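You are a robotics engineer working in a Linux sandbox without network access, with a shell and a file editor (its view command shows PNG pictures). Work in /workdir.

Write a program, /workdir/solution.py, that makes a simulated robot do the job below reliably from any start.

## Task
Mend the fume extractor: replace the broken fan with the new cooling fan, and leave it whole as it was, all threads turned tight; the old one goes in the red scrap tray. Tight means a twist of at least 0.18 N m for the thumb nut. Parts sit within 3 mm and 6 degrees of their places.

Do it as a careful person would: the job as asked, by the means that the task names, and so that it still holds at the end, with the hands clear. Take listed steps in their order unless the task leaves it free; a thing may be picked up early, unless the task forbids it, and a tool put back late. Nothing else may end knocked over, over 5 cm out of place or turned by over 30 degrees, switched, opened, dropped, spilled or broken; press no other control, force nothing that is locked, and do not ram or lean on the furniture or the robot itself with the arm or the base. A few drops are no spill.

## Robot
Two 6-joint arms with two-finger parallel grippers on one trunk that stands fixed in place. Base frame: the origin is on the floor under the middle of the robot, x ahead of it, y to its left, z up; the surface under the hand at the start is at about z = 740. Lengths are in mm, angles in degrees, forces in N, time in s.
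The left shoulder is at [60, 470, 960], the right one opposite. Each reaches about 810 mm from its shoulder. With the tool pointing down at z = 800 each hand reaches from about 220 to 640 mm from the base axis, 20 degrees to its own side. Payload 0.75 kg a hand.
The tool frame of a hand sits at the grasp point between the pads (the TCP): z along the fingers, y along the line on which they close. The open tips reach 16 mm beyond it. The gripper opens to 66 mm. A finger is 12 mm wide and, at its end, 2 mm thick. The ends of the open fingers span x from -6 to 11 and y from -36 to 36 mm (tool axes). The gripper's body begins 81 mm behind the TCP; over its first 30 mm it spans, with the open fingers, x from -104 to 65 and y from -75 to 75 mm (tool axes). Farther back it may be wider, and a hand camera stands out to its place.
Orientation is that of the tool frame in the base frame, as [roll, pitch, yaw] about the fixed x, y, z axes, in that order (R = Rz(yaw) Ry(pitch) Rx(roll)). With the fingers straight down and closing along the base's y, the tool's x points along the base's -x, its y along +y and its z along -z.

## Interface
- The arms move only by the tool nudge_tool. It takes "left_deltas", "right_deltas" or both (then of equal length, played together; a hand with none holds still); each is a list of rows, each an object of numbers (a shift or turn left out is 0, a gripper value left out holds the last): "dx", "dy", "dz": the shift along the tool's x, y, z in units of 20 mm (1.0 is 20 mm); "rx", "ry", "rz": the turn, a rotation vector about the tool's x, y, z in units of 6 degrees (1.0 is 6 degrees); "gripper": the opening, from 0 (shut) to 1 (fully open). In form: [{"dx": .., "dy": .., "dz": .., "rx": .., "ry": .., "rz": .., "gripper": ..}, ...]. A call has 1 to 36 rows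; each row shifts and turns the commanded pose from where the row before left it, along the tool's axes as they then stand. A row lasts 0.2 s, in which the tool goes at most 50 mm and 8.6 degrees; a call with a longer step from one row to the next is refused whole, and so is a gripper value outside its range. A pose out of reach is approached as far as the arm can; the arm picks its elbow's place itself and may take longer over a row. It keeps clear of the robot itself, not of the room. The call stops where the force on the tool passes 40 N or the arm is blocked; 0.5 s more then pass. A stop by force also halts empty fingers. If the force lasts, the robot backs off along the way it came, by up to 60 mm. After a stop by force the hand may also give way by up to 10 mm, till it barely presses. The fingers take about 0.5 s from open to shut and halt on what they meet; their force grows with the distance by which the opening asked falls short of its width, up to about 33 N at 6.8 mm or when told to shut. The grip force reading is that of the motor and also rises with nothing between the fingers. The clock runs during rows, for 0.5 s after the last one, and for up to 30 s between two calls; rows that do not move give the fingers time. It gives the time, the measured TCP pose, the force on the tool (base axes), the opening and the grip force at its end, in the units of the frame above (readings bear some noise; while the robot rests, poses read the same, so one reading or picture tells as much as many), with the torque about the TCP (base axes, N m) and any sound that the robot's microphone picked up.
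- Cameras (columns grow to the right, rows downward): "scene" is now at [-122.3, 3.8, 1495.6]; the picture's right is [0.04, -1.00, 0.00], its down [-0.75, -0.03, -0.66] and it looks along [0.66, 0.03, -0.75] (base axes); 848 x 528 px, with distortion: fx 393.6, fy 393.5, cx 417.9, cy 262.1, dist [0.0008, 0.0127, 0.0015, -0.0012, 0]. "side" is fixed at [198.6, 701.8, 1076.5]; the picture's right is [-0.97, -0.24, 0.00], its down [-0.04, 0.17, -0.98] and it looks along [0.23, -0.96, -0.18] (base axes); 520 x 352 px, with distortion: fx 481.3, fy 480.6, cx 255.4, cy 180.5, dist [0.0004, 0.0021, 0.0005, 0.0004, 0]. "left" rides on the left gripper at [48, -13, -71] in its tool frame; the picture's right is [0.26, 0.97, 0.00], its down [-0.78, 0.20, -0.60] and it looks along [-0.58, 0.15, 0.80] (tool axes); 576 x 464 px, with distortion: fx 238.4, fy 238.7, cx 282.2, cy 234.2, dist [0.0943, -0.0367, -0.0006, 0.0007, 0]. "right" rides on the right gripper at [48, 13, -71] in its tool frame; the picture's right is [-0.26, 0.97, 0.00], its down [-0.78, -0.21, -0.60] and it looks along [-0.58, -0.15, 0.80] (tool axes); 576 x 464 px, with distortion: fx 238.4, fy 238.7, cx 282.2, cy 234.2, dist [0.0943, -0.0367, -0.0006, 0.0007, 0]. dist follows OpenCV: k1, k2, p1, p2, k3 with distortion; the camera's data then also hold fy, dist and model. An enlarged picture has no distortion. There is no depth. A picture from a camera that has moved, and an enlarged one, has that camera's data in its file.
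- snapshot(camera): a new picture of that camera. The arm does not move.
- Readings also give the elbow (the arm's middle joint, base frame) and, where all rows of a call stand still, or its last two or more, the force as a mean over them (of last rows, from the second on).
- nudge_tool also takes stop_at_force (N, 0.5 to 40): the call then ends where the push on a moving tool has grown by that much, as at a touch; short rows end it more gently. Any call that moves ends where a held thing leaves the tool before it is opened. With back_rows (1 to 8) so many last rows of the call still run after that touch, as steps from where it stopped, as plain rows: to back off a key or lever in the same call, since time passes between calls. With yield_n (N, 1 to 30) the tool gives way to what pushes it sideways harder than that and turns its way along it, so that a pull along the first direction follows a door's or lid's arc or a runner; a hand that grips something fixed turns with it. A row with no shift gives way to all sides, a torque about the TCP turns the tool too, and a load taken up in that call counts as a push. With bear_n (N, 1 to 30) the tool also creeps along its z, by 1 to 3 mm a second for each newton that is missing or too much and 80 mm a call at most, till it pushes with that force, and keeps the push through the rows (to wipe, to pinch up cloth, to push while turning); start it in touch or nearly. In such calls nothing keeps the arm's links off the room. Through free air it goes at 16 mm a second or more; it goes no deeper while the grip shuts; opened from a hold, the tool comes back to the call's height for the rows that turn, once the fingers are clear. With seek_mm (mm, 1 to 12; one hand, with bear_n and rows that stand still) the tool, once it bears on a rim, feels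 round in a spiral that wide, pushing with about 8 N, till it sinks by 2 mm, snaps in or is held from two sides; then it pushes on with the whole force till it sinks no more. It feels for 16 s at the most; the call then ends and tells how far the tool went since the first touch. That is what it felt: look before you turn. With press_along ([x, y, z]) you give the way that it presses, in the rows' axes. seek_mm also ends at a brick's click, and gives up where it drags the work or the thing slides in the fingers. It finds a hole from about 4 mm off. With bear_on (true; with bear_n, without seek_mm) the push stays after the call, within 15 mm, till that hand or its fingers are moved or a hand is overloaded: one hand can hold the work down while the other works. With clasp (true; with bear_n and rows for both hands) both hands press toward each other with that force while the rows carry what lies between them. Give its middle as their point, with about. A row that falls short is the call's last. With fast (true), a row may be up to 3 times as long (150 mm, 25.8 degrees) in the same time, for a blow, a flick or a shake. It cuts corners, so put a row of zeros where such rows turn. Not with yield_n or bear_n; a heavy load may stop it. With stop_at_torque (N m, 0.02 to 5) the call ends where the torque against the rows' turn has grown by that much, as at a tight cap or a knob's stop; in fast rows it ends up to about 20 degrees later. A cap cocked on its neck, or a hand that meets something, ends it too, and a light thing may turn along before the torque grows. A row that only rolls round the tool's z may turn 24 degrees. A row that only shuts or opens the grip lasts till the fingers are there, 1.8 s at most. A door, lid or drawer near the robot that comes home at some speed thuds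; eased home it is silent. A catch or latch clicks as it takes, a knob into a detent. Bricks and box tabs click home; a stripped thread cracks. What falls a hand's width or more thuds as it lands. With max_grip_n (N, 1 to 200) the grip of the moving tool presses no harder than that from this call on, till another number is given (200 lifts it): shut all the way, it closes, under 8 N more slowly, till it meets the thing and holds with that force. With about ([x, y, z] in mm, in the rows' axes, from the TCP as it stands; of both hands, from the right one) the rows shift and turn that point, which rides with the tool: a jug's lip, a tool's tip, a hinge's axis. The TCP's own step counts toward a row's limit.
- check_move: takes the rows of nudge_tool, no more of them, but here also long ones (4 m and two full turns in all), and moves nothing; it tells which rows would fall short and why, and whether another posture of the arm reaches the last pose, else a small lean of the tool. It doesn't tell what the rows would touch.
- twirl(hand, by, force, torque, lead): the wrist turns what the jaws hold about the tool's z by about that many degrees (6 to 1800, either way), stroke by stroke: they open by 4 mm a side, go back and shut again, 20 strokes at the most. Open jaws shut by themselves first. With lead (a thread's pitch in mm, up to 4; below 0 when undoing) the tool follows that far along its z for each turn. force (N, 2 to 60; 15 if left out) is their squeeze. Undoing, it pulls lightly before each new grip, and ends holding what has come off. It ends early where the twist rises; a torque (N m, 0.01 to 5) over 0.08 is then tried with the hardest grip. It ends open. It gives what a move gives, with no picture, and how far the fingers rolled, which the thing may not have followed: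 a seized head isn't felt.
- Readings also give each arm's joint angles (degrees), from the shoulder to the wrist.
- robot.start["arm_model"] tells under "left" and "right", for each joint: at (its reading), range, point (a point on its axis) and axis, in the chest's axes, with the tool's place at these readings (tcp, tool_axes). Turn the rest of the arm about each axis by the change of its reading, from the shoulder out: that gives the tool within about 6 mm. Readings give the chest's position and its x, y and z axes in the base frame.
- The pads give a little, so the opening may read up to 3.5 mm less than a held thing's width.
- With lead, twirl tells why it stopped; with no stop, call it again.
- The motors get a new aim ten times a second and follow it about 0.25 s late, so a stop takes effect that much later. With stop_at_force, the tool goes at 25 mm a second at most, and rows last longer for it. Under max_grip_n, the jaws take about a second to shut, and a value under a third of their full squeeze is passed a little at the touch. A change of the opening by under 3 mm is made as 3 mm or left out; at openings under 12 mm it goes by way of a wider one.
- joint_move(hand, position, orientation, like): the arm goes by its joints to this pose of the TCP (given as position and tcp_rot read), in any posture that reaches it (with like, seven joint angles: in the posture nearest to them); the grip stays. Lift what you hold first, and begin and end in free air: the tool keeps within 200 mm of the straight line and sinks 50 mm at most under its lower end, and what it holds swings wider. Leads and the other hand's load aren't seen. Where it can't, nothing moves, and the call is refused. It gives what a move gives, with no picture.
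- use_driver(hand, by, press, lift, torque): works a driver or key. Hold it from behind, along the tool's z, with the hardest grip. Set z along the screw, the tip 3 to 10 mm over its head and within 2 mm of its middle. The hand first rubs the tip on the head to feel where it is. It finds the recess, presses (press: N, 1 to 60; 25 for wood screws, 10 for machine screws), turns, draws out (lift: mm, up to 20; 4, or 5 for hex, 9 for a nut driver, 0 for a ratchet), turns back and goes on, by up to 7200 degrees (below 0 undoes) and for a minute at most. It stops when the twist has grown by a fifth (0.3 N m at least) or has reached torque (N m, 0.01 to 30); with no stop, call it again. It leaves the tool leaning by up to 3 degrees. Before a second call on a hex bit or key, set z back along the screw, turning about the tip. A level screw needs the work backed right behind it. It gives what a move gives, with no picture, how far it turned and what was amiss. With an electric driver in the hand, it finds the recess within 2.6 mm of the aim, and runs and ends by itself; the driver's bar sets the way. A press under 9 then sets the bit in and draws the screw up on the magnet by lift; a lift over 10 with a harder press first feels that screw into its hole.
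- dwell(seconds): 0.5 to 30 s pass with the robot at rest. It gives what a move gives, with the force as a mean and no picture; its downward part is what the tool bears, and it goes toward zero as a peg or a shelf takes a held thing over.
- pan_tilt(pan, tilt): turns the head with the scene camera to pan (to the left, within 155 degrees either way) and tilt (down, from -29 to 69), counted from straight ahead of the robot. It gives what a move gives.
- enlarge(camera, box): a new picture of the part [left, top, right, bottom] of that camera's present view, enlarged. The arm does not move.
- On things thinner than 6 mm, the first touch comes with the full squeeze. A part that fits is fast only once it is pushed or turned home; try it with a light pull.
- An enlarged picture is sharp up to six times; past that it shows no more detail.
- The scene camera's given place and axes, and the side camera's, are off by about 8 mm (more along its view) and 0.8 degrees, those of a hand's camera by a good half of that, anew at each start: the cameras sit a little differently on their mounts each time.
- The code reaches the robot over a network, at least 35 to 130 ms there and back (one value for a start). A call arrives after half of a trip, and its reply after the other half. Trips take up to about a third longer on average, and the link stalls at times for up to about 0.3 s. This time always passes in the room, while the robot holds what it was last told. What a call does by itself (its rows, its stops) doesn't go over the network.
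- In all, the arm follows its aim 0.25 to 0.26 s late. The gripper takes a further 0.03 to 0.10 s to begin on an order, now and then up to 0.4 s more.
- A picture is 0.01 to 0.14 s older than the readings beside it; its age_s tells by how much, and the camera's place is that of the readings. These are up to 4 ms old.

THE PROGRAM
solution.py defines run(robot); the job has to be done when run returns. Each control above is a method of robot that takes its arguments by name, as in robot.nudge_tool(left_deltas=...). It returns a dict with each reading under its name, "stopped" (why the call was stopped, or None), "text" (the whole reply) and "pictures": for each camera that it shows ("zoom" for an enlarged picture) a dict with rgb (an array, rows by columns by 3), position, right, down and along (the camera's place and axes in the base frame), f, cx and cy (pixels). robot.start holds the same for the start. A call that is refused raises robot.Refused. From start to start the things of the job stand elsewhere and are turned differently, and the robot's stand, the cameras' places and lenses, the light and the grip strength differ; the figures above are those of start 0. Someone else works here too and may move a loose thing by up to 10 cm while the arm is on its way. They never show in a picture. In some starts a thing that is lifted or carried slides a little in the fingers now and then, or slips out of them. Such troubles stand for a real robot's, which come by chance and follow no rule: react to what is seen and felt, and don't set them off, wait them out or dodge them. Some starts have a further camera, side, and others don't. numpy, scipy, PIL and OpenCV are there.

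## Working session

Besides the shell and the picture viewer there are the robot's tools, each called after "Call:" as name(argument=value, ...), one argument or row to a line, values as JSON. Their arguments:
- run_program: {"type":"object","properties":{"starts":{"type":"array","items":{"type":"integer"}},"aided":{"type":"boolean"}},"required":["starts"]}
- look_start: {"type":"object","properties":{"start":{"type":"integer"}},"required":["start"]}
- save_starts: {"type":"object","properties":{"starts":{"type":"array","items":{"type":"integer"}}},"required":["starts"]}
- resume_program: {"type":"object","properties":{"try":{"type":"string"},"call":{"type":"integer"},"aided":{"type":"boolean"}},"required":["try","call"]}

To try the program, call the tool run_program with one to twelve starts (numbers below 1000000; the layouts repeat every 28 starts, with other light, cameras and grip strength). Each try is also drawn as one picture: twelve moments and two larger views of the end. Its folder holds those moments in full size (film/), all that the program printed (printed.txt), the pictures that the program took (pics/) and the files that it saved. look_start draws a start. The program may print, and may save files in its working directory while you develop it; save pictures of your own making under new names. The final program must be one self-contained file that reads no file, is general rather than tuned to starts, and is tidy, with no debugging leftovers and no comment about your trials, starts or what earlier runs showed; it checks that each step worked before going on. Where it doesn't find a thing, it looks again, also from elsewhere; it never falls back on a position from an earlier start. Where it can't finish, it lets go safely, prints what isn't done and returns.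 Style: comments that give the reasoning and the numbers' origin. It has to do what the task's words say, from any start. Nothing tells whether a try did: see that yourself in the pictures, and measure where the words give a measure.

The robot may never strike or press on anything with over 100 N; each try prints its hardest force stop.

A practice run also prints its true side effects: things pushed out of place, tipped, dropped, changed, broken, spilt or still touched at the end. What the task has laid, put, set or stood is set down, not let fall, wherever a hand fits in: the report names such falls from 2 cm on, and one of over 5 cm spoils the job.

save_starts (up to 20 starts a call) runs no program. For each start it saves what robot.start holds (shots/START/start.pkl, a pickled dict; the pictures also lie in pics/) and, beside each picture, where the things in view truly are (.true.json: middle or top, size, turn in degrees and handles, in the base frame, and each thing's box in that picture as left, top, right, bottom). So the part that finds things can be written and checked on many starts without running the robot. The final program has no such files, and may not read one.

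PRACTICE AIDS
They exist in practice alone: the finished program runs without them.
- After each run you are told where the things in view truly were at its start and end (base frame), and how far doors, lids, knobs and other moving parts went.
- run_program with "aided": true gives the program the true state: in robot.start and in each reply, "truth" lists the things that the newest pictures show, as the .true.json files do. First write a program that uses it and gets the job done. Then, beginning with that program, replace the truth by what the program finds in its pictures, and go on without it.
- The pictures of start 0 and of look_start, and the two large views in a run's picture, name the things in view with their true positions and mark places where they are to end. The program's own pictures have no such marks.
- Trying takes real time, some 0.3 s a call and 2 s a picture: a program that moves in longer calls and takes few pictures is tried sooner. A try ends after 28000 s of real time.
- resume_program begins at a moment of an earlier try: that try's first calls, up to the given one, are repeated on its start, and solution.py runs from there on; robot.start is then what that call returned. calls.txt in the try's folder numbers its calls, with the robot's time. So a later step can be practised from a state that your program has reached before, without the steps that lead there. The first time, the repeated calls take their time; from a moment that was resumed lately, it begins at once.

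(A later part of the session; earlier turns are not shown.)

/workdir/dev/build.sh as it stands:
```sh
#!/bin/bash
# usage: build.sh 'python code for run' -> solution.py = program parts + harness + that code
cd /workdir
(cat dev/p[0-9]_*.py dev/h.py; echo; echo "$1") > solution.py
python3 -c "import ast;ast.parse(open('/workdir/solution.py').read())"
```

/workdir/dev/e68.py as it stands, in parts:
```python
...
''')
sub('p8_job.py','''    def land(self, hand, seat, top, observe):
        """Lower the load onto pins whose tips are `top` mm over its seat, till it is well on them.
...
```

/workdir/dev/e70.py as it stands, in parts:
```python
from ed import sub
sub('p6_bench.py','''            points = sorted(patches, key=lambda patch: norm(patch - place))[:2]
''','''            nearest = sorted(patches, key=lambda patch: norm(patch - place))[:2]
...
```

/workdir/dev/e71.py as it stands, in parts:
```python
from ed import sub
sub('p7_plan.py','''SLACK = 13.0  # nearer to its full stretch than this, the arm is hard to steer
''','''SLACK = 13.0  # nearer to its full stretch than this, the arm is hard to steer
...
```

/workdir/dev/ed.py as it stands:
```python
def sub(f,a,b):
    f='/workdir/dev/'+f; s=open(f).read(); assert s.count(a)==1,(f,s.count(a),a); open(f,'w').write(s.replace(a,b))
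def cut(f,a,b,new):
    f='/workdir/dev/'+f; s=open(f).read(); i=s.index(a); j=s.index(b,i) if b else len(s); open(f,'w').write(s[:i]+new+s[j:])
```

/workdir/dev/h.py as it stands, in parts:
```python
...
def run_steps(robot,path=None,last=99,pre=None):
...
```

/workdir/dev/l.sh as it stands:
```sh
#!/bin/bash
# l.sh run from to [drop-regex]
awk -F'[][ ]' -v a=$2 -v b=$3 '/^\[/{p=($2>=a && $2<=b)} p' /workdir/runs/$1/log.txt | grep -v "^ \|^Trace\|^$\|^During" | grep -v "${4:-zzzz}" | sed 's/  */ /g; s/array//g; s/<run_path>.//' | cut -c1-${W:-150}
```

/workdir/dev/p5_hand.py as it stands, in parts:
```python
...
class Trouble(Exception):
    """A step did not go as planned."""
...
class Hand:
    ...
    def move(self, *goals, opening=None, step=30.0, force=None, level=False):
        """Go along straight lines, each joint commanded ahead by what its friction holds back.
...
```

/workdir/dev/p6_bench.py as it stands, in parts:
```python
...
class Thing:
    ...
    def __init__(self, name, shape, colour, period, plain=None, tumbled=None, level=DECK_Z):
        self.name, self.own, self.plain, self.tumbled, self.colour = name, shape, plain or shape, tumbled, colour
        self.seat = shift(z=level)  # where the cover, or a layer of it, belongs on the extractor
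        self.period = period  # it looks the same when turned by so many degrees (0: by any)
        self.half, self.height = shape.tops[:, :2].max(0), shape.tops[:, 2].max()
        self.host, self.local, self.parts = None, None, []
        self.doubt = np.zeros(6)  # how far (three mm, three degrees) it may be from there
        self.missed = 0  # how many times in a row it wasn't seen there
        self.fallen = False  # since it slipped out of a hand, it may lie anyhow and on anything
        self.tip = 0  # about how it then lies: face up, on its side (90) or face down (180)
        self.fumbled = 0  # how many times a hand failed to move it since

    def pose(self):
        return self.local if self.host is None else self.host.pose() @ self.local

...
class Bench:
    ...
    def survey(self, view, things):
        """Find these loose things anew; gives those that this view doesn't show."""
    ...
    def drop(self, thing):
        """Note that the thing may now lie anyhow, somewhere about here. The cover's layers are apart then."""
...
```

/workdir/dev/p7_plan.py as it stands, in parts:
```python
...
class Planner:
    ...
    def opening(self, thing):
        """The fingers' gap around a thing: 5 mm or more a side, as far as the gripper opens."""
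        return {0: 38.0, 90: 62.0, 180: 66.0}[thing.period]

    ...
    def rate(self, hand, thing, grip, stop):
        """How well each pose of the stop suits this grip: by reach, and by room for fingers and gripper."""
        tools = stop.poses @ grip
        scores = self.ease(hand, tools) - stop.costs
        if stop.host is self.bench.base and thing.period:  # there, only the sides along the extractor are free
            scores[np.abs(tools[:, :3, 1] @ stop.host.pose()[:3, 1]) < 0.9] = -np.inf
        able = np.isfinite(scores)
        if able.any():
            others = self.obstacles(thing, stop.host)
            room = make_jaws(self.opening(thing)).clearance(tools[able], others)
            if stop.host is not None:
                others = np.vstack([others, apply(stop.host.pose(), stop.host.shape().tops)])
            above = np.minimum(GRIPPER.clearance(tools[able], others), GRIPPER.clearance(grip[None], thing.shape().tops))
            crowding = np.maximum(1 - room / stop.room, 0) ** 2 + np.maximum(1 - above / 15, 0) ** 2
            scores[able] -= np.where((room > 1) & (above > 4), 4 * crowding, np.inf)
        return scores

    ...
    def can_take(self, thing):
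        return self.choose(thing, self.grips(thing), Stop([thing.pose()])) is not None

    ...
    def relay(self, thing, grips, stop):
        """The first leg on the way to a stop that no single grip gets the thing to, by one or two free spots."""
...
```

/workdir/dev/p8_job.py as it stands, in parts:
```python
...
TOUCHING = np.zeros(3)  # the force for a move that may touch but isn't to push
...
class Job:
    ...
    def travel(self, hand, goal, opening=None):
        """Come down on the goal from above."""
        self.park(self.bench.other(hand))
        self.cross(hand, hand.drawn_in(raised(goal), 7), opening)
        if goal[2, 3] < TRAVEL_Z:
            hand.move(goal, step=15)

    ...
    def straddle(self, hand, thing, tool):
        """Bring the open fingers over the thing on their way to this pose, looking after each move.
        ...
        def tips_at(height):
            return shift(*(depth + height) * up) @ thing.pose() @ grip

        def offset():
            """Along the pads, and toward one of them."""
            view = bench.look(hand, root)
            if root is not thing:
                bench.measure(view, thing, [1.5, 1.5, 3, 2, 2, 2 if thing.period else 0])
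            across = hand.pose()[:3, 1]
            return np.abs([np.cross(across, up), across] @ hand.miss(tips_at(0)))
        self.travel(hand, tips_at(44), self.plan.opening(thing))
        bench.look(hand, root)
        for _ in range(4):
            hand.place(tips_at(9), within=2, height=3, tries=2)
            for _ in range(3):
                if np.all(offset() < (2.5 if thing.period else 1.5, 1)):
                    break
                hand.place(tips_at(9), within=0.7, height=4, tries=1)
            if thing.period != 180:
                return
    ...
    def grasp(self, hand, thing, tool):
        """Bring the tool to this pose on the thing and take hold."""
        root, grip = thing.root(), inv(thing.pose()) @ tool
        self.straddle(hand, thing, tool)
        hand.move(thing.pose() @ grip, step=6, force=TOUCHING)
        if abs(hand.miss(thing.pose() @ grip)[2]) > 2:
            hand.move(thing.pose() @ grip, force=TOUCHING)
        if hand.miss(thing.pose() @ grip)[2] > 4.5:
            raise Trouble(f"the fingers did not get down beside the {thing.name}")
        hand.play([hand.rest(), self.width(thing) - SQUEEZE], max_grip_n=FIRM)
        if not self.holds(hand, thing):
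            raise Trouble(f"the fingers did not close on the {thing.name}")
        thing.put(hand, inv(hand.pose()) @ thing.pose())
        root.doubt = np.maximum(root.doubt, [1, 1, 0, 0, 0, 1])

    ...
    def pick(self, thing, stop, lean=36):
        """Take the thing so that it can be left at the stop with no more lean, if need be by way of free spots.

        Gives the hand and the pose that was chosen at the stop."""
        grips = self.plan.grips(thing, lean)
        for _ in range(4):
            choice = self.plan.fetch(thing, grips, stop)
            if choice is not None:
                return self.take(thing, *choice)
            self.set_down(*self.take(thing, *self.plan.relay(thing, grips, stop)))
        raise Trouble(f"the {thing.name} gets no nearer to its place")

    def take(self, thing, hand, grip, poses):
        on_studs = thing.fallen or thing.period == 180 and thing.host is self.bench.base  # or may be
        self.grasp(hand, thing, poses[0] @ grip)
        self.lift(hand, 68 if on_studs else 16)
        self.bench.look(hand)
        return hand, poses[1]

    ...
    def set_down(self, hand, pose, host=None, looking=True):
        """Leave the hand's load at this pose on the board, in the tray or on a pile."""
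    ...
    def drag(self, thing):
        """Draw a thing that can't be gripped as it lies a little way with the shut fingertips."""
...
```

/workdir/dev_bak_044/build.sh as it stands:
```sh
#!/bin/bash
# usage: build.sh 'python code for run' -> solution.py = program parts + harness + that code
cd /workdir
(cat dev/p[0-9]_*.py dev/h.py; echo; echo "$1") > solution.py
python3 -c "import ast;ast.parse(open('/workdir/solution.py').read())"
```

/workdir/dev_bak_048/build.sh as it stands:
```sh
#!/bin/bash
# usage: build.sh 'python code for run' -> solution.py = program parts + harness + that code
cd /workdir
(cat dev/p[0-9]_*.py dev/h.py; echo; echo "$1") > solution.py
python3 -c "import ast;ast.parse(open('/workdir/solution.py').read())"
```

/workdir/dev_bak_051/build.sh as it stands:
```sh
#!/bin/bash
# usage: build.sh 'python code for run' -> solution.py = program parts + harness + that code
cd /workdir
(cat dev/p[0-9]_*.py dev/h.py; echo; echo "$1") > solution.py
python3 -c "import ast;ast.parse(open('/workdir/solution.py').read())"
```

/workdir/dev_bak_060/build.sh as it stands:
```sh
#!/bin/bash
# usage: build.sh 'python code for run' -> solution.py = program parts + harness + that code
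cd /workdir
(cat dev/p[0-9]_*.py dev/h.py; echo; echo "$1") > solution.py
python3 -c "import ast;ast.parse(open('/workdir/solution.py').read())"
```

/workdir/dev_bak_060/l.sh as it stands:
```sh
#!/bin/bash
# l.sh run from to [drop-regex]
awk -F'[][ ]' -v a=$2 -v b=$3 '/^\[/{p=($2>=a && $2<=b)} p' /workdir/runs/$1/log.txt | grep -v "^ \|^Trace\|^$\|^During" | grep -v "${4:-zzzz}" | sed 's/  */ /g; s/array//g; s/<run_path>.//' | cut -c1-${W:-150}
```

```bash
cd /workdir/dev; cp -r ../dev ../dev_bak_076; cat > e72.py <<'E'
from ed import *
sub('p6_bench.py','''        self.fumbled = 0  # how many times a hand failed to move it since
''','''        self.fumbled = 0  # how many times a hand failed to move it since
        self.blocked = 0  # how many times in a row the fingers didn't get down beside it
''')
sub('p7_plan.py','''            scores[able] -= np.where((room > 1) & (above > 4), 4 * crowding, np.inf)
''','''            least = 1 + 2 * (thing.blocked % 4)  # fingers that were blocked get more room, and at last the same again
            scores[able] -= np.where((room > least) & (above > 4), 4 * crowding, np.inf)
''')
sub('p8_job.py','''        self.straddle(hand, thing, tool)
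        hand.move(thing.pose() @ grip, step=6, force=TOUCHING)
''','''        self.straddle(hand, thing, tool)
        thing.blocked += 1
        hand.move(thing.pose() @ grip, step=6, force=TOUCHING)
''')
sub('p8_job.py','''            raise Trouble(f"the fingers did not get down beside the {thing.name}")
''','''            raise Trouble(f"the fingers did not get down beside the {thing.name}")
        thing.blocked = 0
''')
sub('p8_job.py','''                return self.take(thing, *choice)
            self.set_down(*self.take(thing, *self.plan.relay(thing, grips, stop)))
''','''                return self.take(thing, *choice)
            if thing.host is None and thing.period != 180 and not self.plan.can_take(thing):
                self.drag(thing)
                self.survey(thing)
            else:
                self.set_down(*self.take(thing, *self.plan.relay(thing, grips, stop)))
''')
E
python3 e72.py; cat > x7.txt <<'E'
def run(robot): run_steps(robot,'074_start329/ck9.pk',10)
E
./build.sh "$(cat x7.txt)"; sed -n 135,444p p6_bench.py
```

```text
            for layer in self.layers:
                layer.put(None, None)
            self.stack.put(self.base, self.stack.seat)
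        if self.stack.local is not None:
            return [self.stack]
        return self.layers[1:] if self.layers[0].host is self.layers[1] else self.layers

    def is_another(self, thing, pose):
        """Whether a nut or fan seen here would be one of its like whose place is known."""
        middle = apply(pose, thing.height / 2 * UP)
        return any(norm(t.middle() - middle) < 0.9 * thing.height for t in self.things
                   if t is not thing and t.period == thing.period != 180 and t.local is not None)

    def other(self, hand):
        return self.right if hand is self.left else self.left

    def inset(self, points):
        """How far inside the board's outline the points lie."""
        return (BOARD_HALF - np.abs(apply(inv(self.board), points)[..., :2])).min(-1)

    def board_points(self, margin, cell):
        x, y = np.meshgrid(*(np.arange(-half - margin, half + margin + 1, cell) for half in BOARD_HALF))
        return apply(self.board, np.stack([x, y, 0 * x], -1))

    def masked(self, view, own_hiders, *subjects):
        """Let the view know of all that may hide the subjects."""
        view.hiders = own_hiders + [(t.shape().grown(2), inv(view.pose) @ t.pose()) for t in self.roots(subjects)]
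        return view

    def lay(self, thing, pose, doubt):
        """Note where a loose thing lies. It lies flat on the board, unless it hangs over the edge."""
        flat = self.inset(pose[:3, 3]) > min(30, thing.half.min() + 5) and not thing.fallen
        thing.put(None, levelled(pose, BOARD_Z) if flat else pose)
        thing.doubt = np.array([doubt, doubt, 0, 0, 0, doubt] if flat else [doubt, doubt, 3, 6, 6, doubt], float)

    # -- the scene camera

    def level_scene(self):
        """The board is level and of known height, which corrects the scene camera's given pose."""
        for pan, tilt in ((0, 48), (-15, 55), (15, 40)):
            self.link.call("pan_tilt", pan=pan, tilt=tilt)
            self.overview = self.link.picture("scene")
            fit = find_board(self.overview)
            if fit.share > GOOD_FIT:
                self.board = fit.pose
                fit = fit_shape(self.scene_view(self.board_points(30, 20)), BOARD, fit.pose, [25, 25, 15, 1.5, 1.5, 4], (5, 3, 2))
                self.board = levelled(fit.pose, BOARD_Z)
                self.overview.pose = self.board @ inv(fit.pose) @ self.overview.pose
                return
        raise Trouble("the parts board was not found")

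    def scene_view(self, points):
        """An enlarged picture that holds these points."""
        view = self.link.picture("scene", self.overview.box(points, 4))
        view.pose = self.overview.pose
        return view

    def against_board(self, view, points):
        """Brightness, red over green and green over blue at the points, against the board's grey."""
        spots = self.board_points(-15, 15).reshape(-1, 3)
        spots = spots[view.shows(spots)]
        grey = np.median(view.tones(spots), 0) if len(spots) else np.zeros(3)
        return (view.tones(points) - grey) @ np.transpose([LIGHT, (1, -1, 0), (0, 1, -1)])

    def coloured(self, view, points, bounds):
        colours = self.against_board(view, points)
        return np.all((colours > bounds[0]) & (colours < bounds[1]), -1)

    def hub_light(self, view, pose):
        """Against the board, a sound fan's white hub is about 0.45 lighter, and the burnt-out one's brown as much darker."""
        return np.median(self.against_board(view, apply(pose, [(5 * x, 5 * y, 18.25) for x, y in SQUARE]))[:, 0])

    def patches(self, view, thing):
        """The middles of up to six patches of the thing's colour on and around the board, the likeliest first."""
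        cell = 4.0
        points = self.board_points(100, cell) + 0.7 * thing.shape().tops[:, 2].max() * UP
        mask = self.coloured(view, points, thing.colour) & view.shows(points.reshape(-1, 3)).reshape(points.shape[:2])
        # The heat is high at a patch of the thing's size with little of that colour around it.
        steps = np.arange(-2.4, 2.4, cell / thing.half.max())
        radius = np.hypot(*np.meshgrid(steps, steps))
        disc, ring = radius < 1.2, np.abs(radius - 2) < 0.3
        heat = cv2.filter2D(mask.astype(np.float32), -1, disc / disc.sum() - 1.5 * ring / ring.sum())
        middles = []
        while len(middles) < 6 and heat.max() > 0.05:
            middles.append(points.reshape(-1, 3)[np.argmax(heat)])
            heat[np.linalg.norm(points - middles[-1], axis=-1) < 1.5 * thing.half.max()] = 0
        return middles

    def search(self, view, thing):
        """The best fit of the thing, lying face up, at the patches of its colour."""
        plain, full, fits = thing.shape(True), thing.shape(), [Fit(None)]
        for middle in self.patches(view, thing):
            if max(fit.share for fit in fits) > 0.8:
                break
            if thing.local is not None and norm(middle - thing.middle()) > 120 + thing.half.max():  # it may be moved by 100 mm
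                continue
            tries = [slide_shape(view, plain, upright((*middle[:2], BOARD_Z), yaw), 0.4 * thing.half.max() + 5)
                     for yaw in range(0, thing.period or 1, 10)]
            for guess, _ in sorted(tries, key=lambda found: -found[1])[:3]:
                guess = self.dropped(view, guess)
                fit = sight(view, plain, full, guess, 10, self.freedom(thing, guess), tries=2)
                lies = tilt_of(fit.pose) < 22 and abs(fit.pose[2, 3] - BOARD_Z + 3) < 9 and not self.is_another(thing, fit.pose)
                if lies and (thing.period != 90 or (self.hub_light(view, fit.pose) > -0.15) == (thing.own is WHITE_FAN)):
                    fits.append(fit)
        return max(fits, key=lambda fit: fit.share)

    def dropped(self, view, pose):
        """The level pose on the board that lies on the same line of sight."""
        middle = view.on_level(view.project(pose[:3, 3]), BOARD_Z)[0]
        return upright(middle, yaw_of(pose))

    def freedom(self, thing, pose):
        """How far a fit may move a thing that lies about here."""
        flat = self.inset(pose[:3, 3]) > 35
        return [15, 15, *((2, 1, 1) if flat else (5, 8, 8)), 10 if thing.period else 0]

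    def loose(self):
        return [t for t in self.things if t.host is None and not t.fallen
                and (t.local is not None or t in (self.base, self.tray, self.new_fan))]

    def survey(self, view, things):
        """Find these loose things anew; gives those that this view doesn't show."""
        own_hiders, missing = list(view.hiders), []
        for thing in things:
            fit = Fit(None) if thing.local is None else sight(
                self.masked(view, own_hiders, thing), thing.shape(True), thing.shape(), thing.local, 12,
                self.freedom(thing, thing.local))
            if fit.share > GOOD_FIT:
                self.lay(thing, fit.pose, 1.5)
            else:
                missing.append(thing)
        for thing in list(missing):
            fit = self.search(self.masked(view, own_hiders, *missing), thing)
            if fit.share > GOOD_FIT:
                self.lay(thing, thing.least_turned(fit.pose), 1.5)
                missing.remove(thing)
        return missing

    # -- the hands' cameras

    def find_load(self, view, hand, load):
        """What is held may have slid between the pads, or swung about the line on which they close."""
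        swings = [shift(*PAD) @ turn("y", angle) @ shift(*-PAD) @ load.local for angle in (12, -12, 24, -24, 36, -36)]
        slides = [load.local @ shift(z=-down) for down in np.arange(8, load.shape().tops[:, 2].max() - 4, 8)]
        fit, spread, tries = Fit(None), [3, 3, 3, 4, 4, 4 if load.period else 0], 12
        if not load.period and not load.fallen:
            # One picture tells a nut's distance only to 2 mm. So it adds to the earlier ones, and the rim at the pads counts too.
            view.hiders, spread, tries = [(make_jaws(hand.gap() + 4), inv(hand.mount))], [1, 1, 1, 1.5, 1.5, 0], 2
        for k, guess in enumerate([load.local] + slides + swings):
            if fit.share < 0.65:
                found = sight(view, load.shape(True), load.shape(), hand.pose() @ guess, 6, spread, tries)
                fit = found if found.share > fit.share + 0.1 * bool(k) else fit
        load.missed = 0 if fit.share > GOOD_FIT else load.missed + 1
        if load.missed:
            raise Trouble(f"the {load.name} doesn't sit in the hand as it did")
        load.local = inv(hand.pose()) @ fit.pose
        if load is self.stack:
            self.check_layers(hand)

    def check_layers(self, hand):
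        """Where the cover has slid down in the fingers, they have kept only the layers that their tips are beside."""
        base = self.stack.local @ inv(self.stack.seat)  # the frame of the layers' seats, in the hand
        tips = apply(inv(base), TIP * UP)[2]
        kept = [layer for layer in self.layers if layer.seat[2, 3] + layer.height > tips + 1] or self.layers[:1]
        if kept != self.layers:
            self.drop(self.stack)
            host, local = hand, base
            for layer in kept[::-1]:
                layer.put(host, local @ layer.seat)
                layer.fallen, host, local = False, layer, inv(layer.seat)
            raise Trouble("the cover has come apart in the hand")

    def look(self, hand, thing=None, without=None, within=18.0, clear=False):
        """Take a picture, and learn from it how the hand holds its load and how it stands to the thing.

        clear: ask for a good view of it, since from afar a few edges may fit at a wrong tilt."""
        view, load = hand.view(), self.load(hand)
        fingers = view.hiders
        if load is not None:
            self.find_load(view, hand, load)
        if thing is not None and thing is not load:
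            expected, within = thing.pose(), within + 12 * min(thing.missed, 2)  # it may be the arm that is out
            spread = [10, 10, 10, 6, 6, 6 if thing.period else 0] if thing.period or thing.fallen else [10, 10, 5, 1, 1, 0]
            fit = sight(self.masked(view, fingers, thing), thing.shape(True), thing.shape(False, without), expected, within + 10, spread)
            off = twist(inv(expected) @ fit.pose)
            poor = fit.share < 0.7 or fit.count < 150 if clear else fit.share < GOOD_FIT
            if poor or norm(off[:3]) > within or abs(np.degrees(off[5])) > 12:
                thing.missed += 1
                raise Trouble(f"the {thing.name} is not where it was")
            hand.doubt[6:, 6:] += np.eye(3) * 10 ** 2 * bool(thing.missed)
            thing.missed = 0
            # A large thing that is mostly hidden tells its height and tilt less well than the arm's readings do.
            glimpse = np.array([0, 0, 10, 5, 5, 0]) * (thing.period == 180 and fit.count < 80)
            self.lay(thing, hand.fix(view, expected, thing.doubt + glimpse, fit), 0.4)
        return view

    def measure(self, view, part, spread, reach=5):
        """Fit one part of the extractor by itself, and note how it sits there."""
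        rest = part.host.shape(without=part)
        hiders = view.hiders
        view.hiders = hiders + [(rest.grown(-0.5), inv(view.pose) @ part.host.pose())]
        fit = sight(view, part.shape(True), part.shape(), part.pose(), reach, spread)
        view.hiders = hiders
        part.missed = 0 if fit.share > GOOD_FIT else part.missed + 1
        if part.missed:
            raise Trouble(f"the {part.name} is not where it should be")
        part.local = inv(part.host.pose()) @ fit.pose

    # -- what has fallen

    def fallen(self):
        return [thing for thing in self.things if thing.fallen]

    def drop(self, thing):
        """Note that the thing may now lie anyhow, somewhere about here. The cover's layers are apart then."""
        pose, pieces = thing.pose(), self.layers if thing is self.stack else [thing, *thing.parts]
        thing.put(None, None)
        for piece in pieces:
            # Sunk into the board till it is seen, it only keeps other things from being laid there.
            piece.put(None, levelled(pose, BOARD_Z - piece.height - 5))
            piece.fallen, piece.tip, piece.missed, piece.fumbled = True, 0, 0, 0

    def see_clutter(self, view):
        """Note where the board should show but doesn't. Strips under 18 mm wide are fringes of known things, or its label."""
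        points = self.board_points(-16, 6)
        odd = self.masked(view, []).shows(points.reshape(-1, 3)).reshape(points.shape[:2]) & ~self.coloured(view, points, GREYS)
        self.clutter = points[cv2.morphologyEx(odd.astype(np.uint8), cv2.MORPH_OPEN, np.ones((3, 3)), borderValue=0) > 0]

    def unlike(self, view, thing):
        """Let the view pass over the known things of the same colour."""
        view.hiders = view.hiders + [(t.own.grown(3), inv(view.pose) @ t.pose()) for t in self.things
                                     if t.colour is thing.colour and t.local is not None and not t.fallen]
        return view

    def recognise(self, view, thing, point):
        """The pose of a fallen thing near the line of sight through this point, or None."""
        plain, full, size = thing.shape(True), thing.shape(), thing.half.max()
        # Coarser steps do for smaller things. A fan's frame, the filter and the grille are alike on both faces.
        step, most = {0: (30, 180), 90: (15, 90), 180: (7.5, 90)}[thing.period]
        ways = [turn("ZYZ", [yaw, tip, spin]) @ shift(z=-thing.height / 2)
                for tip in np.arange(0, most + 1, min(2 * step, 30))
                for yaw in np.arange(0, 360 if tip % 180 else thing.period or 1, step)
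                for spin in {0, thing.period / 2 if tip % 180 else 0}]
        is_layer = thing in self.layers
        seats = [self.base.pose() @ fan_seat(side) for side in SIDES if thing.period == 90]
        if is_layer:  # edge on, any straight line would pass for one; and none stands on its end
            ways = [way for way in ways if unit(view.pose[:3, 3] - point) @ way[:3, 2] > 0.4 and abs(way[2, 0]) < 0.75]
            seats = [self.base.pose() @ thing.seat]

        def guesses():
            yield from seats
            tries = [slide_shape(view, plain, shift(*view.on_level(view.project(point), BOARD_Z + z)[0]) @ way, size + 5)
                     for z in (12, 40, 68, 96, 120) for way in ways]
            yield from (guess for guess, _ in sorted(tries, key=lambda found: -found[1])[:24])
        best, pose = 0.65, None
        for guess in guesses():
            fit = sight(view, plain, full, guess, 10, [15, 15, 15, 15, 15, 15 if thing.period else 0], tries=2)
            # With so much freedom a few edges always fit, so those out of sight count as missing, up to a large number.
            eye = apply(inv(fit.pose), view.pose[:3, 3])
            edges = np.sum(~full.hides(eye, full.edges_from(eye)[:, :3], -0.35))
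            share = min(fit.share, fit.count / (0.6 * len(full.edges) if is_layer else max(edges, 50)))
            height = apply(fit.pose, thing.height / 2 * UP)[2] - BOARD_Z
            if share > best and -12 < height < 150 and not self.is_another(thing, fit.pose):
                best, pose = share, fit.pose
            if seats and best > 0.85:
                break
        return None if pose is None else self.facing(view, thing, pose)

    def facing(self, view, thing, pose):
        """The pose with the right face on top; None if the view is too nearly edge on to tell."""
        slant = unit(view.pose[:3, 3] - apply(pose, thing.height / 2 * UP)) @ pose[:3, 2]
        if thing.period == 0 and abs(slant) > 0.7 and self.shows_boss(view, pose, NUT_H * (slant > 0)) == (slant > 0):
            pose = sight(view, thing.tumbled, thing.tumbled, pose @ turned_over(NUT_H), 5, [8, 8, 15, 20, 20, 0]).pose
        if thing is self.new_fan:
            pose = pose if slant > 0 else pose @ turned_over(FAN_H)
            hub, corners = (np.median(view.tones(apply(pose, [(a * x, b * y, z) for x, y in SQUARE])) @ LIGHT)
                            for a, b, z in ((4, 4, 19), (22.5, 14, FAN_H)))
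            pose = pose if hub > corners + 0.4 else pose @ turned_over(FAN_H)  # from below, the hub is as dark as the frame
        return pose if abs(slant) > 0.18 else None

    def shows_boss(self, view, pose, z):
        """Along a nut's axis both faces have one outline, but a dark ring round the boss dips by 0.15 or more."""
        angles, radii = np.meshgrid(np.radians(np.arange(0, 360, 15)), np.arange(4.8, 10, 0.25))
        light = view.tones(apply(pose, np.stack([radii * np.cos(angles), radii * np.sin(angles), 0 * radii + z], -1))) @ LIGHT
        beside = np.minimum(np.maximum.accumulate(light), np.maximum.accumulate(light[::-1])[::-1])
        return np.median((beside - light).max(0)) > 0.07

    def spot(self, hand, place, things):
        """Look for these fallen things with the hand's camera, first near this place; gives those that it shows."""
        with contextlib.suppress(Trouble):  # the extractor corrects the arm's readings, if it is in sight
            self.look(hand, self.base, clear=True)
        seen = []
        for thing in things:
            size, patches = thing.half.max(), self.patches(self.unlike(hand.view(), thing), thing)
            nearest = sorted(patches, key=lambda patch: norm(patch - place))[:2]
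            points = [patch for k, patch in enumerate(patches) if k < 2 or any(patch is other for other in nearest)]
            for point in points + [place] * all(norm(point - place) > size for point in points):
                corners = point + (size + 35) * np.array(list(itertools.product(SIDES, repeat=3)))
                pose = self.recognise(hand.close_view(corners), thing, point)
                if pose is not None:
                    self.note_fallen(thing, pose)
                    seen.append(thing)
                    break
        return seen

    def note_fallen(self, thing, pose):
        """For a thing on its side, note of the poses that look alike the one that `Thing.tipped` would give."""
        thing.tip = 90 * round(np.degrees(np.arccos(np.clip(pose[2, 2], -1, 1))) / 90)
        downhill = np.degrees(np.arctan2(-pose[2, 1], -pose[2, 0]))
        pose = pose @ turn("z", downhill - wrap(downhill, thing.period or 1))
```

Call:
resume_program(
  try="074_start329",
  call=369,
  aided=true,
)

```text
start 329: the program ran to its end; ended at 1139 s after 265 calls; force stops 1, the hardest at 44 N; side effects: none; picture: runs/077_start329/film.png
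truly, at the start (base frame, mm): fume extractor base middle [496.0, 93.0, 797.0], turned -18.0 degrees; cooling fan middle [452.0, -41.0, 757.0], turned -26.0 degrees; fan shroud middle [496.0, 93.0, 800.0], turned -18.0 degrees; carbon filter middle [496.0, 93.0, 818.0], turned -18.0 degrees; intake grille middle [496.0, 93.0, 830.0], turned -18.0 degrees; thumb nut middle [434.0, 113.0, 842.0], turned -18.0 degrees; thumb nut middle [558.0, 74.0, 842.0], turned -18.0 degrees; red scrap tray top [608.0, -130.0, 752.0], turned 83.0 degrees; red scrap tray middle [608.0, -130.0, 763.0], turned 83.0 degrees; grey parts board middle [484.0, 145.0, 744.0], turned -45.0 degrees
truly, at the end (base frame, mm): fume extractor base middle [415.0, 172.0, 797.0], turned -23.0 degrees; cooling fan middle [439.0, 161.0, 798.0], turned -23.0 degrees; fan shroud middle [416.0, 171.0, 800.0], turned -23.0 degrees; carbon filter middle [416.0, 171.0, 818.0], turned -23.0 degrees; intake grille middle [416.0, 171.0, 830.0], turned -23.0 degrees; thumb nut middle [355.0, 197.0, 842.0], turned 24.0 degrees; thumb nut middle [554.0, 239.0, 755.0], turned -91.0 degrees; broken fan middle [611.0, -129.0, 762.0], turned -142.0 degrees; red scrap tray top [608.0, -130.0, 752.0], turned 83.0 degrees; grey parts board middle [484.0, 145.0, 744.0], turned -45.0 degrees; fume extractor leaflet middle [691.0, 313.0, 873.0], turned -44.0 degrees; red scrap tray middle [608.0, -130.0, 763.0], turned 83.0 degrees; orange cloth middle [302.0, 623.0, 766.0], its own corners [[192.0, 572.0, 741.0], [309.0, 653.0, 741.0], [457.0, 668.0, 741.0], [233.0, 612.0, 800.0]], 19% lying open
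(378) Try 1 failed, since the left hand was stopped: stopped in row 5 (left hand): the force on the tool passed its limit at 44 N (the readings are from after the stop); the commanded pose is now the measured one.
(409) Try 2 failed, since the thumb nut is not where it was.
all done 634
```

```bash
cd /workdir/dev; W=190 ./l.sh 077_start329 378 450 "err left\|fit survey\|fit search\| l [0-9]\| r [0-9]" | head -80
```

```text
[378 722] Traceback (most recent call last):
Trouble: the left hand was stopped: stopped in row 5 (left hand): the force on the tool passed its limit at 44 N (the readings are from after the stop); the commanded pose is now the measure
[378 722] stand_back
[381 729] survey
[382 729] retrieve
[382 729] choose thumb nut None
[382 729] choose thumb nut None
[385 734] fit look thumb nut 0.89 59 [-0. 0.2 -1.4 -0.1 -0. -0. ]
[385 734] T broken[611,-129,762]/-142/0
[389 743] survey thumb nut
[406 768] choose thumb nut ('left', 'lean 0', [([311.4, 266.3, 748. , 31.1]), ([363.1, 193.6, 835. , 131.3])])
[406 768] grasp left thumb nut
[409 776] fit look thumb nut 0.36 24 [-5.3 -6.9 -6.9 -0. -0.2 0. ]
[409 776] Traceback (most recent call last):
Trouble: the thumb nut is not where it was
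[409 776] stand_back
[411 782] retrieve
[413 784] fit look extractor 0.86 578 [ 1.4 0.5 0.6 -0.5 -0.1 -0.2]
[413 784] T nut[309,258,760]/-136/90
[415 784] RECO thumb nut [310.4 261.8 757.8] [312.2 264. 759. 69.3 89.7] [(67, 0.91, 89, 759), (47, 0.65, 57, 753), (43, 0.68, 122, 763)]
[418 790] choose thumb nut None
[421 794] fit look thumb nut 0.88 63 [-0.4 -1.5 -0.4 -0.2 -0.2 -0. ]
[427 804] fit look extractor 0.86 576 [ 0.2 0.8 -0.1 0.1 0. 0.1]
[427 804] T nut[297,271,755]/-113/180
[429 804] fit facing thumb nut 0.91 60 [ 2.2 0.6 -6.6 2.4 -7.5 0.8]
[429 804] RECO thumb nut [296.1 275.8 757.8] [300.6 275.2 749. 149.6 177.6] [(65, 0.96, 5, 735), (63, 0.9, 5, 735), (62, 0.89, 6, 735)]
[432 810] choose thumb nut ('left', 'lean 8', [([300.5, 275.5, 756. , -58.4])])
[432 810] choose cover ('left', 'lean 0', [([424.4, 172.5, 788. , 161.8]), ([451.4, 327.7, 748. , 135.4])])
[432 810] choose thumb nut None
[432 810] choose thumb nut ('left', 'lean 8', [([300.5, 275.5, 756. , -58.4])])
[432 810] choose cover ('left', 'lean 0', [([424.4, 172.5, 788. , 161.8]), ([451.4, 327.7, 748. , 135.4])])
[432 810] choose thumb nut ('left', 'lean 8', [([300.5, 275.5, 756. , -58.4]), ([281.7, 326.6, 762. , 15.4])])
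[432 810] grasp left thumb nut
[435 833] fit look thumb nut 0.91 50 [-2.4 -0.2 -2.4 -3.4 0.4 0. ]
[437 835] fit look thumb nut 0.94 65 [-0.2 -0.9 -2.8 2.1 -2.6 0. ]
[439 838] lift left
[441 842] fit find_load thumb nut 0.75 44 [ 2.2 -0.3 -0.2 4. -2.2 -0.5]
[441 842] load [3. 0.1 5. ] tilt 3
[441 842] T nut[300,269,822]/-112/180
[441 842] set_down left
[444 848] fit find_load thumb nut 0.89 51 [-0.4 -0.5 0.1 -2.9 2.3 -0. ]
[444 848] load [3.6 0. 5.1] tilt 7
[444 848] T nut[278,321,781]/-38/177
[446 852] release left thumb nut
[449 854] fit look thumb nut 0.93 63 [-0.8 0.2 0.4 -1.2 0.1 -0. ]
[449 854] T nut[277,320,755]/-38/180
[449 854] choose thumb nut ('left', 'lean 36', [([282.7, 326.1, 759.2, 15.6]), ([ 286.6, 303.2, 762.6, -134.6])])
[449 854] grasp left thumb nut
```

```bash
cd /workdir/dev; cat > e73.py <<'E'
from ed import *
sub('p7_plan.py','''            least = 1 + 2 * (thing.blocked % 4)  # fingers that were blocked get more room, and at last the same again
            scores[able] -= np.where((room > least) & (above > 4), 4 * crowding, np.inf)
''','''            scores[able] -= np.where((room > 1) & (above > 4), 4 * crowding, np.inf)
''')
sub('p8_job.py','''        self.travel(hand, tips_at(44), self.plan.opening(thing))
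''','''        narrower = 6 * (thing.blocked % 2) * (thing.period != 180)  # a finger's back may have caught on a neighbour
        self.travel(hand, tips_at(44), self.plan.opening(thing) - narrower)
''')
sub('p8_job.py','''                self.drag(thing)
                self.survey(thing)
            else:
                self.set_down(*self.take(thing, *self.plan.relay(thing, grips, stop)))
''','''                self.bench.drop(thing)  # so that it is drawn clear like a fallen thing
                raise Trouble(f"the fingers have no room at the {thing.name}")
            self.set_down(*self.take(thing, *self.plan.relay(thing, grips, stop)))
''')
E
python3 e73.py; ./build.sh "$(cat x7.txt)"; sed -n 200,312p p5_hand.py
```

```text
        """Rows only add to the last command, so set that to a known pose."""
        self.aim = self.rest()
        pose = self.chain.pose(self.aim)
        self.link.call("joint_move", hand=self.name, position=pose[:3, 3].tolist(),
                       orientation=Rotation.from_matrix(pose[:3, :3]).as_euler("xyz", degrees=True).tolist(),
                       like=[float(a) for a in self.read("joint angles")])

    def move(self, *goals, opening=None, step=30.0, force=None, level=False):
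        """Go along straight lines, each joint commanded ahead by what its friction holds back.

        force: what the tool is to push with. Without one it touches nothing, so a miss tells of friction."""
        path, aims = [self.fine_angles()], []
        for goal in goals:
            first = len(path) - 1
            path += self.line(path[-1], self.solve(goal), step, level)
            for k in range(first + 1, len(path)):
                sag, drag = self.friction(path[k])
                heading = np.clip((path[k] - path[max(first, k - 8)]) / 0.08, -1, 1)
                aims.append(path[k] + sag + heading * drag + (0 if force is None else self.pushing(path[k], force)))
        self.play(aims + aims[-1:], opening)
        self.heading = np.trunc(heading)
        if force is None:
            short = np.clip(path[-1] - self.fine_angles(), -DRAG, DRAG)
            self.sag += 0.2 * short
            self.drag = np.clip(self.drag + 0.1 * heading * short / DRAG, 0.5, 1.6)

    def miss(self, goal):
        return self.pose()[:3, 3] - goal[:3, 3]

    def creep(self, change):
        """Turn the joints by small angles. One that goes on as before keeps its lag, so friction doesn't matter."""
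        q, way = self.fine_angles(), np.sign(change) * (np.abs(change) > 0.02)
        sag, drag = self.friction(q)
        heading = np.where(way == 0, self.heading, way)
        self.play([np.where(way == 0, self.aim, np.where(way == self.heading, self.aim, q + sag + 0.7 * way * drag) + change)] * 2)
        self.heading = heading

    def trim(self, pose, goal, sink=0.0):
        """Bring a pose that rides with the tool to the goal, sideways and in yaw, and `sink` mm down.

        The wrist does the former, since its short lever gives the finest steps, and the shoulder the latter."""
        _, points, axes = self.chain.joints(self.fine_angles())
        slopes = np.vstack([np.radians(np.cross(axes, pose[:3, 3] - self.error[6:] - points)).T, axes[:, 2]])
        change = np.array([0, -sink / slopes[2, 1], 0, 0, 0, 0])
        miss = np.r_[pose[:3, 3] - goal[:3, 3], np.degrees(twist(pose @ inv(goal))[5])] + slopes @ change
        change[3:] = np.linalg.solve(slopes[[0, 1, 3], 3:], -miss[[0, 1, 3]])
        self.creep(change)

    def place(self, goal, step=8.0, within=0.8, height=1.5, tries=4):
        """Move, and correct till the tool is so near sideways and in height; after so many tries, only a gross miss."""
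        for tried in range(tries + 3):
            miss, lax = self.miss(goal), 1 if tried < tries else 2.5
            if max(abs(miss[2]) / height, norm(miss[:2]) / 2.5, angle_of(inv(goal) @ self.pose()) / 2) > lax:
                self.move(goal, step=step)
            elif norm(miss[:2]) > within and tried < tries:
                self.trim(self.pose(), goal)

    def seek(self):
        """Press the load straight down and feel round in a small spiral till it sinks."""
        self.link.call("nudge_tool", **{f"{self.name}_deltas": [{"dz": 0.0}] * 4}, bear_n=6, seek_mm=3,
                       press_along=(-self.reading()[2, :3]).tolist())
        self.rebase()

    def rolled(self, aim, angle):
        """The command that rolls the tool about its z; a positive angle tightens a thread."""
        return aim - [0, 0, 0, 0, 0, self.side * angle]

    def view(self, box=None):
        view = self.link.picture(self.name, box)
        view.pose = self.pose() @ self.mount
        view.hiders = [(make_jaws(self.gap()), inv(self.mount))]
        return view

    def close_view(self, points):
        """An enlarged picture that holds these points."""
        self.camera.pose = self.pose() @ self.mount
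        return self.view(self.camera.box(points, 14))

    def find_fingers(self, least):
        """Learn how the camera sits on its mount from where it sees the open fingers, if that share of their edges fits."""
        view, fingers = self.view([150, 110, 430, 300]), make_fingers(self.gap())
        view.pose, view.hiders = self.mount, []
        fits = [fit_shape(view, fingers, slide_shape(view, fingers, shift(z=depth), 13)[0], [5, 5, 5, 0.4, 0.4, 0.4],
                          (4, 3, 2, 1, 0.6, 0.5), np.eye(4)) for depth in range(-15, 16, 3)]
        fit = max(fits, key=lambda fit: fit.share)
        if fit.share < least:
            raise Trouble(f"the {self.name} hand's camera does not show its fingers well")
        self.mount = inv(fit.pose) @ self.mount

    def fix(self, view, expected, doubt, fit):
        """A thing was expected here, within `doubt` (three mm, three degrees), and seen at fit.pose.

        Shares the difference between the arm's error and the thing (a Kalman step); gives its new pose."""
        q = self.angles()
        moved = min(1.0, 0.15 + np.abs(q - self.fixed_at).max() / 25)
        # The joints' play and sag change with the posture; the wrist's play is about 1.3 degrees.
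        self.doubt += np.diag(np.r_[np.radians([0.25, 0.25, 0.3, 0.7, 0.7, 0.5]), 1, 1, 1] ** 2) * moved ** 2
        _, points, axes = self.chain.joints(q + np.degrees(self.error[:6]))
        back = expected[:3, :3].T
        slopes = np.zeros((6, 9))
        slopes[:3, :6] = back @ np.cross(axes, expected[:3, 3] - self.error[6:] - points).T
        slopes[3:, :6] = back @ axes.T
        slopes[:3, 6:] = back
        loose = np.diag(np.r_[doubt[:3], np.radians(doubt[3:])] ** 2)
        weight = fit.information @ np.linalg.inv(np.eye(6) + loose @ fit.information)
        self.doubt = np.linalg.inv(np.linalg.inv(self.doubt) + slopes.T @ weight @ slopes)
        seen, before, step = inv(view.pose) @ fit.pose, self.error.copy(), np.zeros(9)
        for _ in range(4):
            miss = twist(inv(expected) @ self.pose() @ self.mount @ seen) - slopes @ step
            step = -self.doubt @ slopes.T @ weight @ miss
            self.error = before + step
        self.fixed_at, view.pose = q, self.pose() @ self.mount
        return expected @ untwist(loose @ weight @ twist(inv(expected) @ view.pose @ seen))
```

Call:
resume_program(
  try="074_start329",
  call=369,
  aided=true,
)

```text
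start 329: the program ran to its end; ended at 928 s after 158 calls; force stops 1, the hardest at 44 N; side effects: none; picture: runs/078_start329/film.png
truly, at the start (base frame, mm): fume extractor base middle [496.0, 93.0, 797.0], turned -18.0 degrees; cooling fan middle [452.0, -41.0, 757.0], turned -26.0 degrees; fan shroud middle [496.0, 93.0, 800.0], turned -18.0 degrees; carbon filter middle [496.0, 93.0, 818.0], turned -18.0 degrees; intake grille middle [496.0, 93.0, 830.0], turned -18.0 degrees; thumb nut middle [434.0, 113.0, 842.0], turned -18.0 degrees; thumb nut middle [558.0, 74.0, 842.0], turned -18.0 degrees; red scrap tray top [608.0, -130.0, 752.0], turned 83.0 degrees; red scrap tray middle [608.0, -130.0, 763.0], turned 83.0 degrees; grey parts board middle [484.0, 145.0, 744.0], turned -45.0 degrees
truly, at the end (base frame, mm): fume extractor base middle [413.0, 174.0, 797.0], turned -24.0 degrees; fan shroud middle [413.0, 173.0, 800.0], turned -24.0 degrees; carbon filter middle [413.0, 173.0, 818.0], turned -24.0 degrees; intake grille middle [413.0, 173.0, 830.0], turned -24.0 degrees; thumb nut middle [354.0, 201.0, 842.0], turned 41.0 degrees; thumb nut middle [554.0, 239.0, 755.0], turned -91.0 degrees; broken fan middle [611.0, -129.0, 762.0], turned -142.0 degrees; red scrap tray top [608.0, -130.0, 752.0], turned 83.0 degrees; grey parts board middle [484.0, 145.0, 744.0], turned -45.0 degrees; fume extractor leaflet middle [691.0, 313.0, 873.0], turned -44.0 degrees; red scrap tray middle [608.0, -130.0, 763.0], turned 83.0 degrees; orange cloth middle [302.0, 623.0, 766.0], its own corners [[192.0, 572.0, 741.0], [309.0, 653.0, 741.0], [457.0, 668.0, 741.0], [233.0, 612.0, 800.0]], 19% lying open
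(378) Try 1 failed, since the left hand was stopped: stopped in row 5 (left hand): the force on the tool passed its limit at 44 N (the readings are from after the stop); the commanded pose is now the measured one.
all done 527
```

```bash
cd /workdir/dev; ./build.sh 'def run(robot): run_steps(robot)'; cat sum.py
```

```text
import glob,re,sys,numpy as np
for d in sorted(glob.glob('/workdir/runs/%03d_start*'%int(sys.argv[1]))):
    L=open(d+'/log.txt').read().split('\n'); step=0; rel=0; F={}; tz={}; seeks=0; n={}; last=0; ws=[]
    for l in L:
        m=re.search(r'\[(\d+) \d+\] STEP (\d+)',l)
        if m: n[step]=int(m.group(1))-last; last=int(m.group(1)); step=int(m.group(2))
        if ' rel ' in l: rel+=1
        if '] seek' in l: seeks+=1
        m=re.search(r'fit watch_cover \w+ (\S+)',l)
        if m: ws.append(float(m.group(1)))
        m=re.search(r'F \[(.*?)\] Tz (\S+)',l)
        if m:
            f=np.linalg.norm(np.array(m.group(1).split(),float)); F[step]=max(F.get(step,0),f); tz[step]=max(tz.get(step,0),float(m.group(2)))
    print(d[-8:],'calls',[n.get(k) for k in range(12)],'rel',rel,'minshare %.2f'%min(ws or [0]),'seek',seeks,'Fmax %d@%d'%(max(F.values()),max(F,key=F.get)),'Tz',tz.get(9),tz.get(10))
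```

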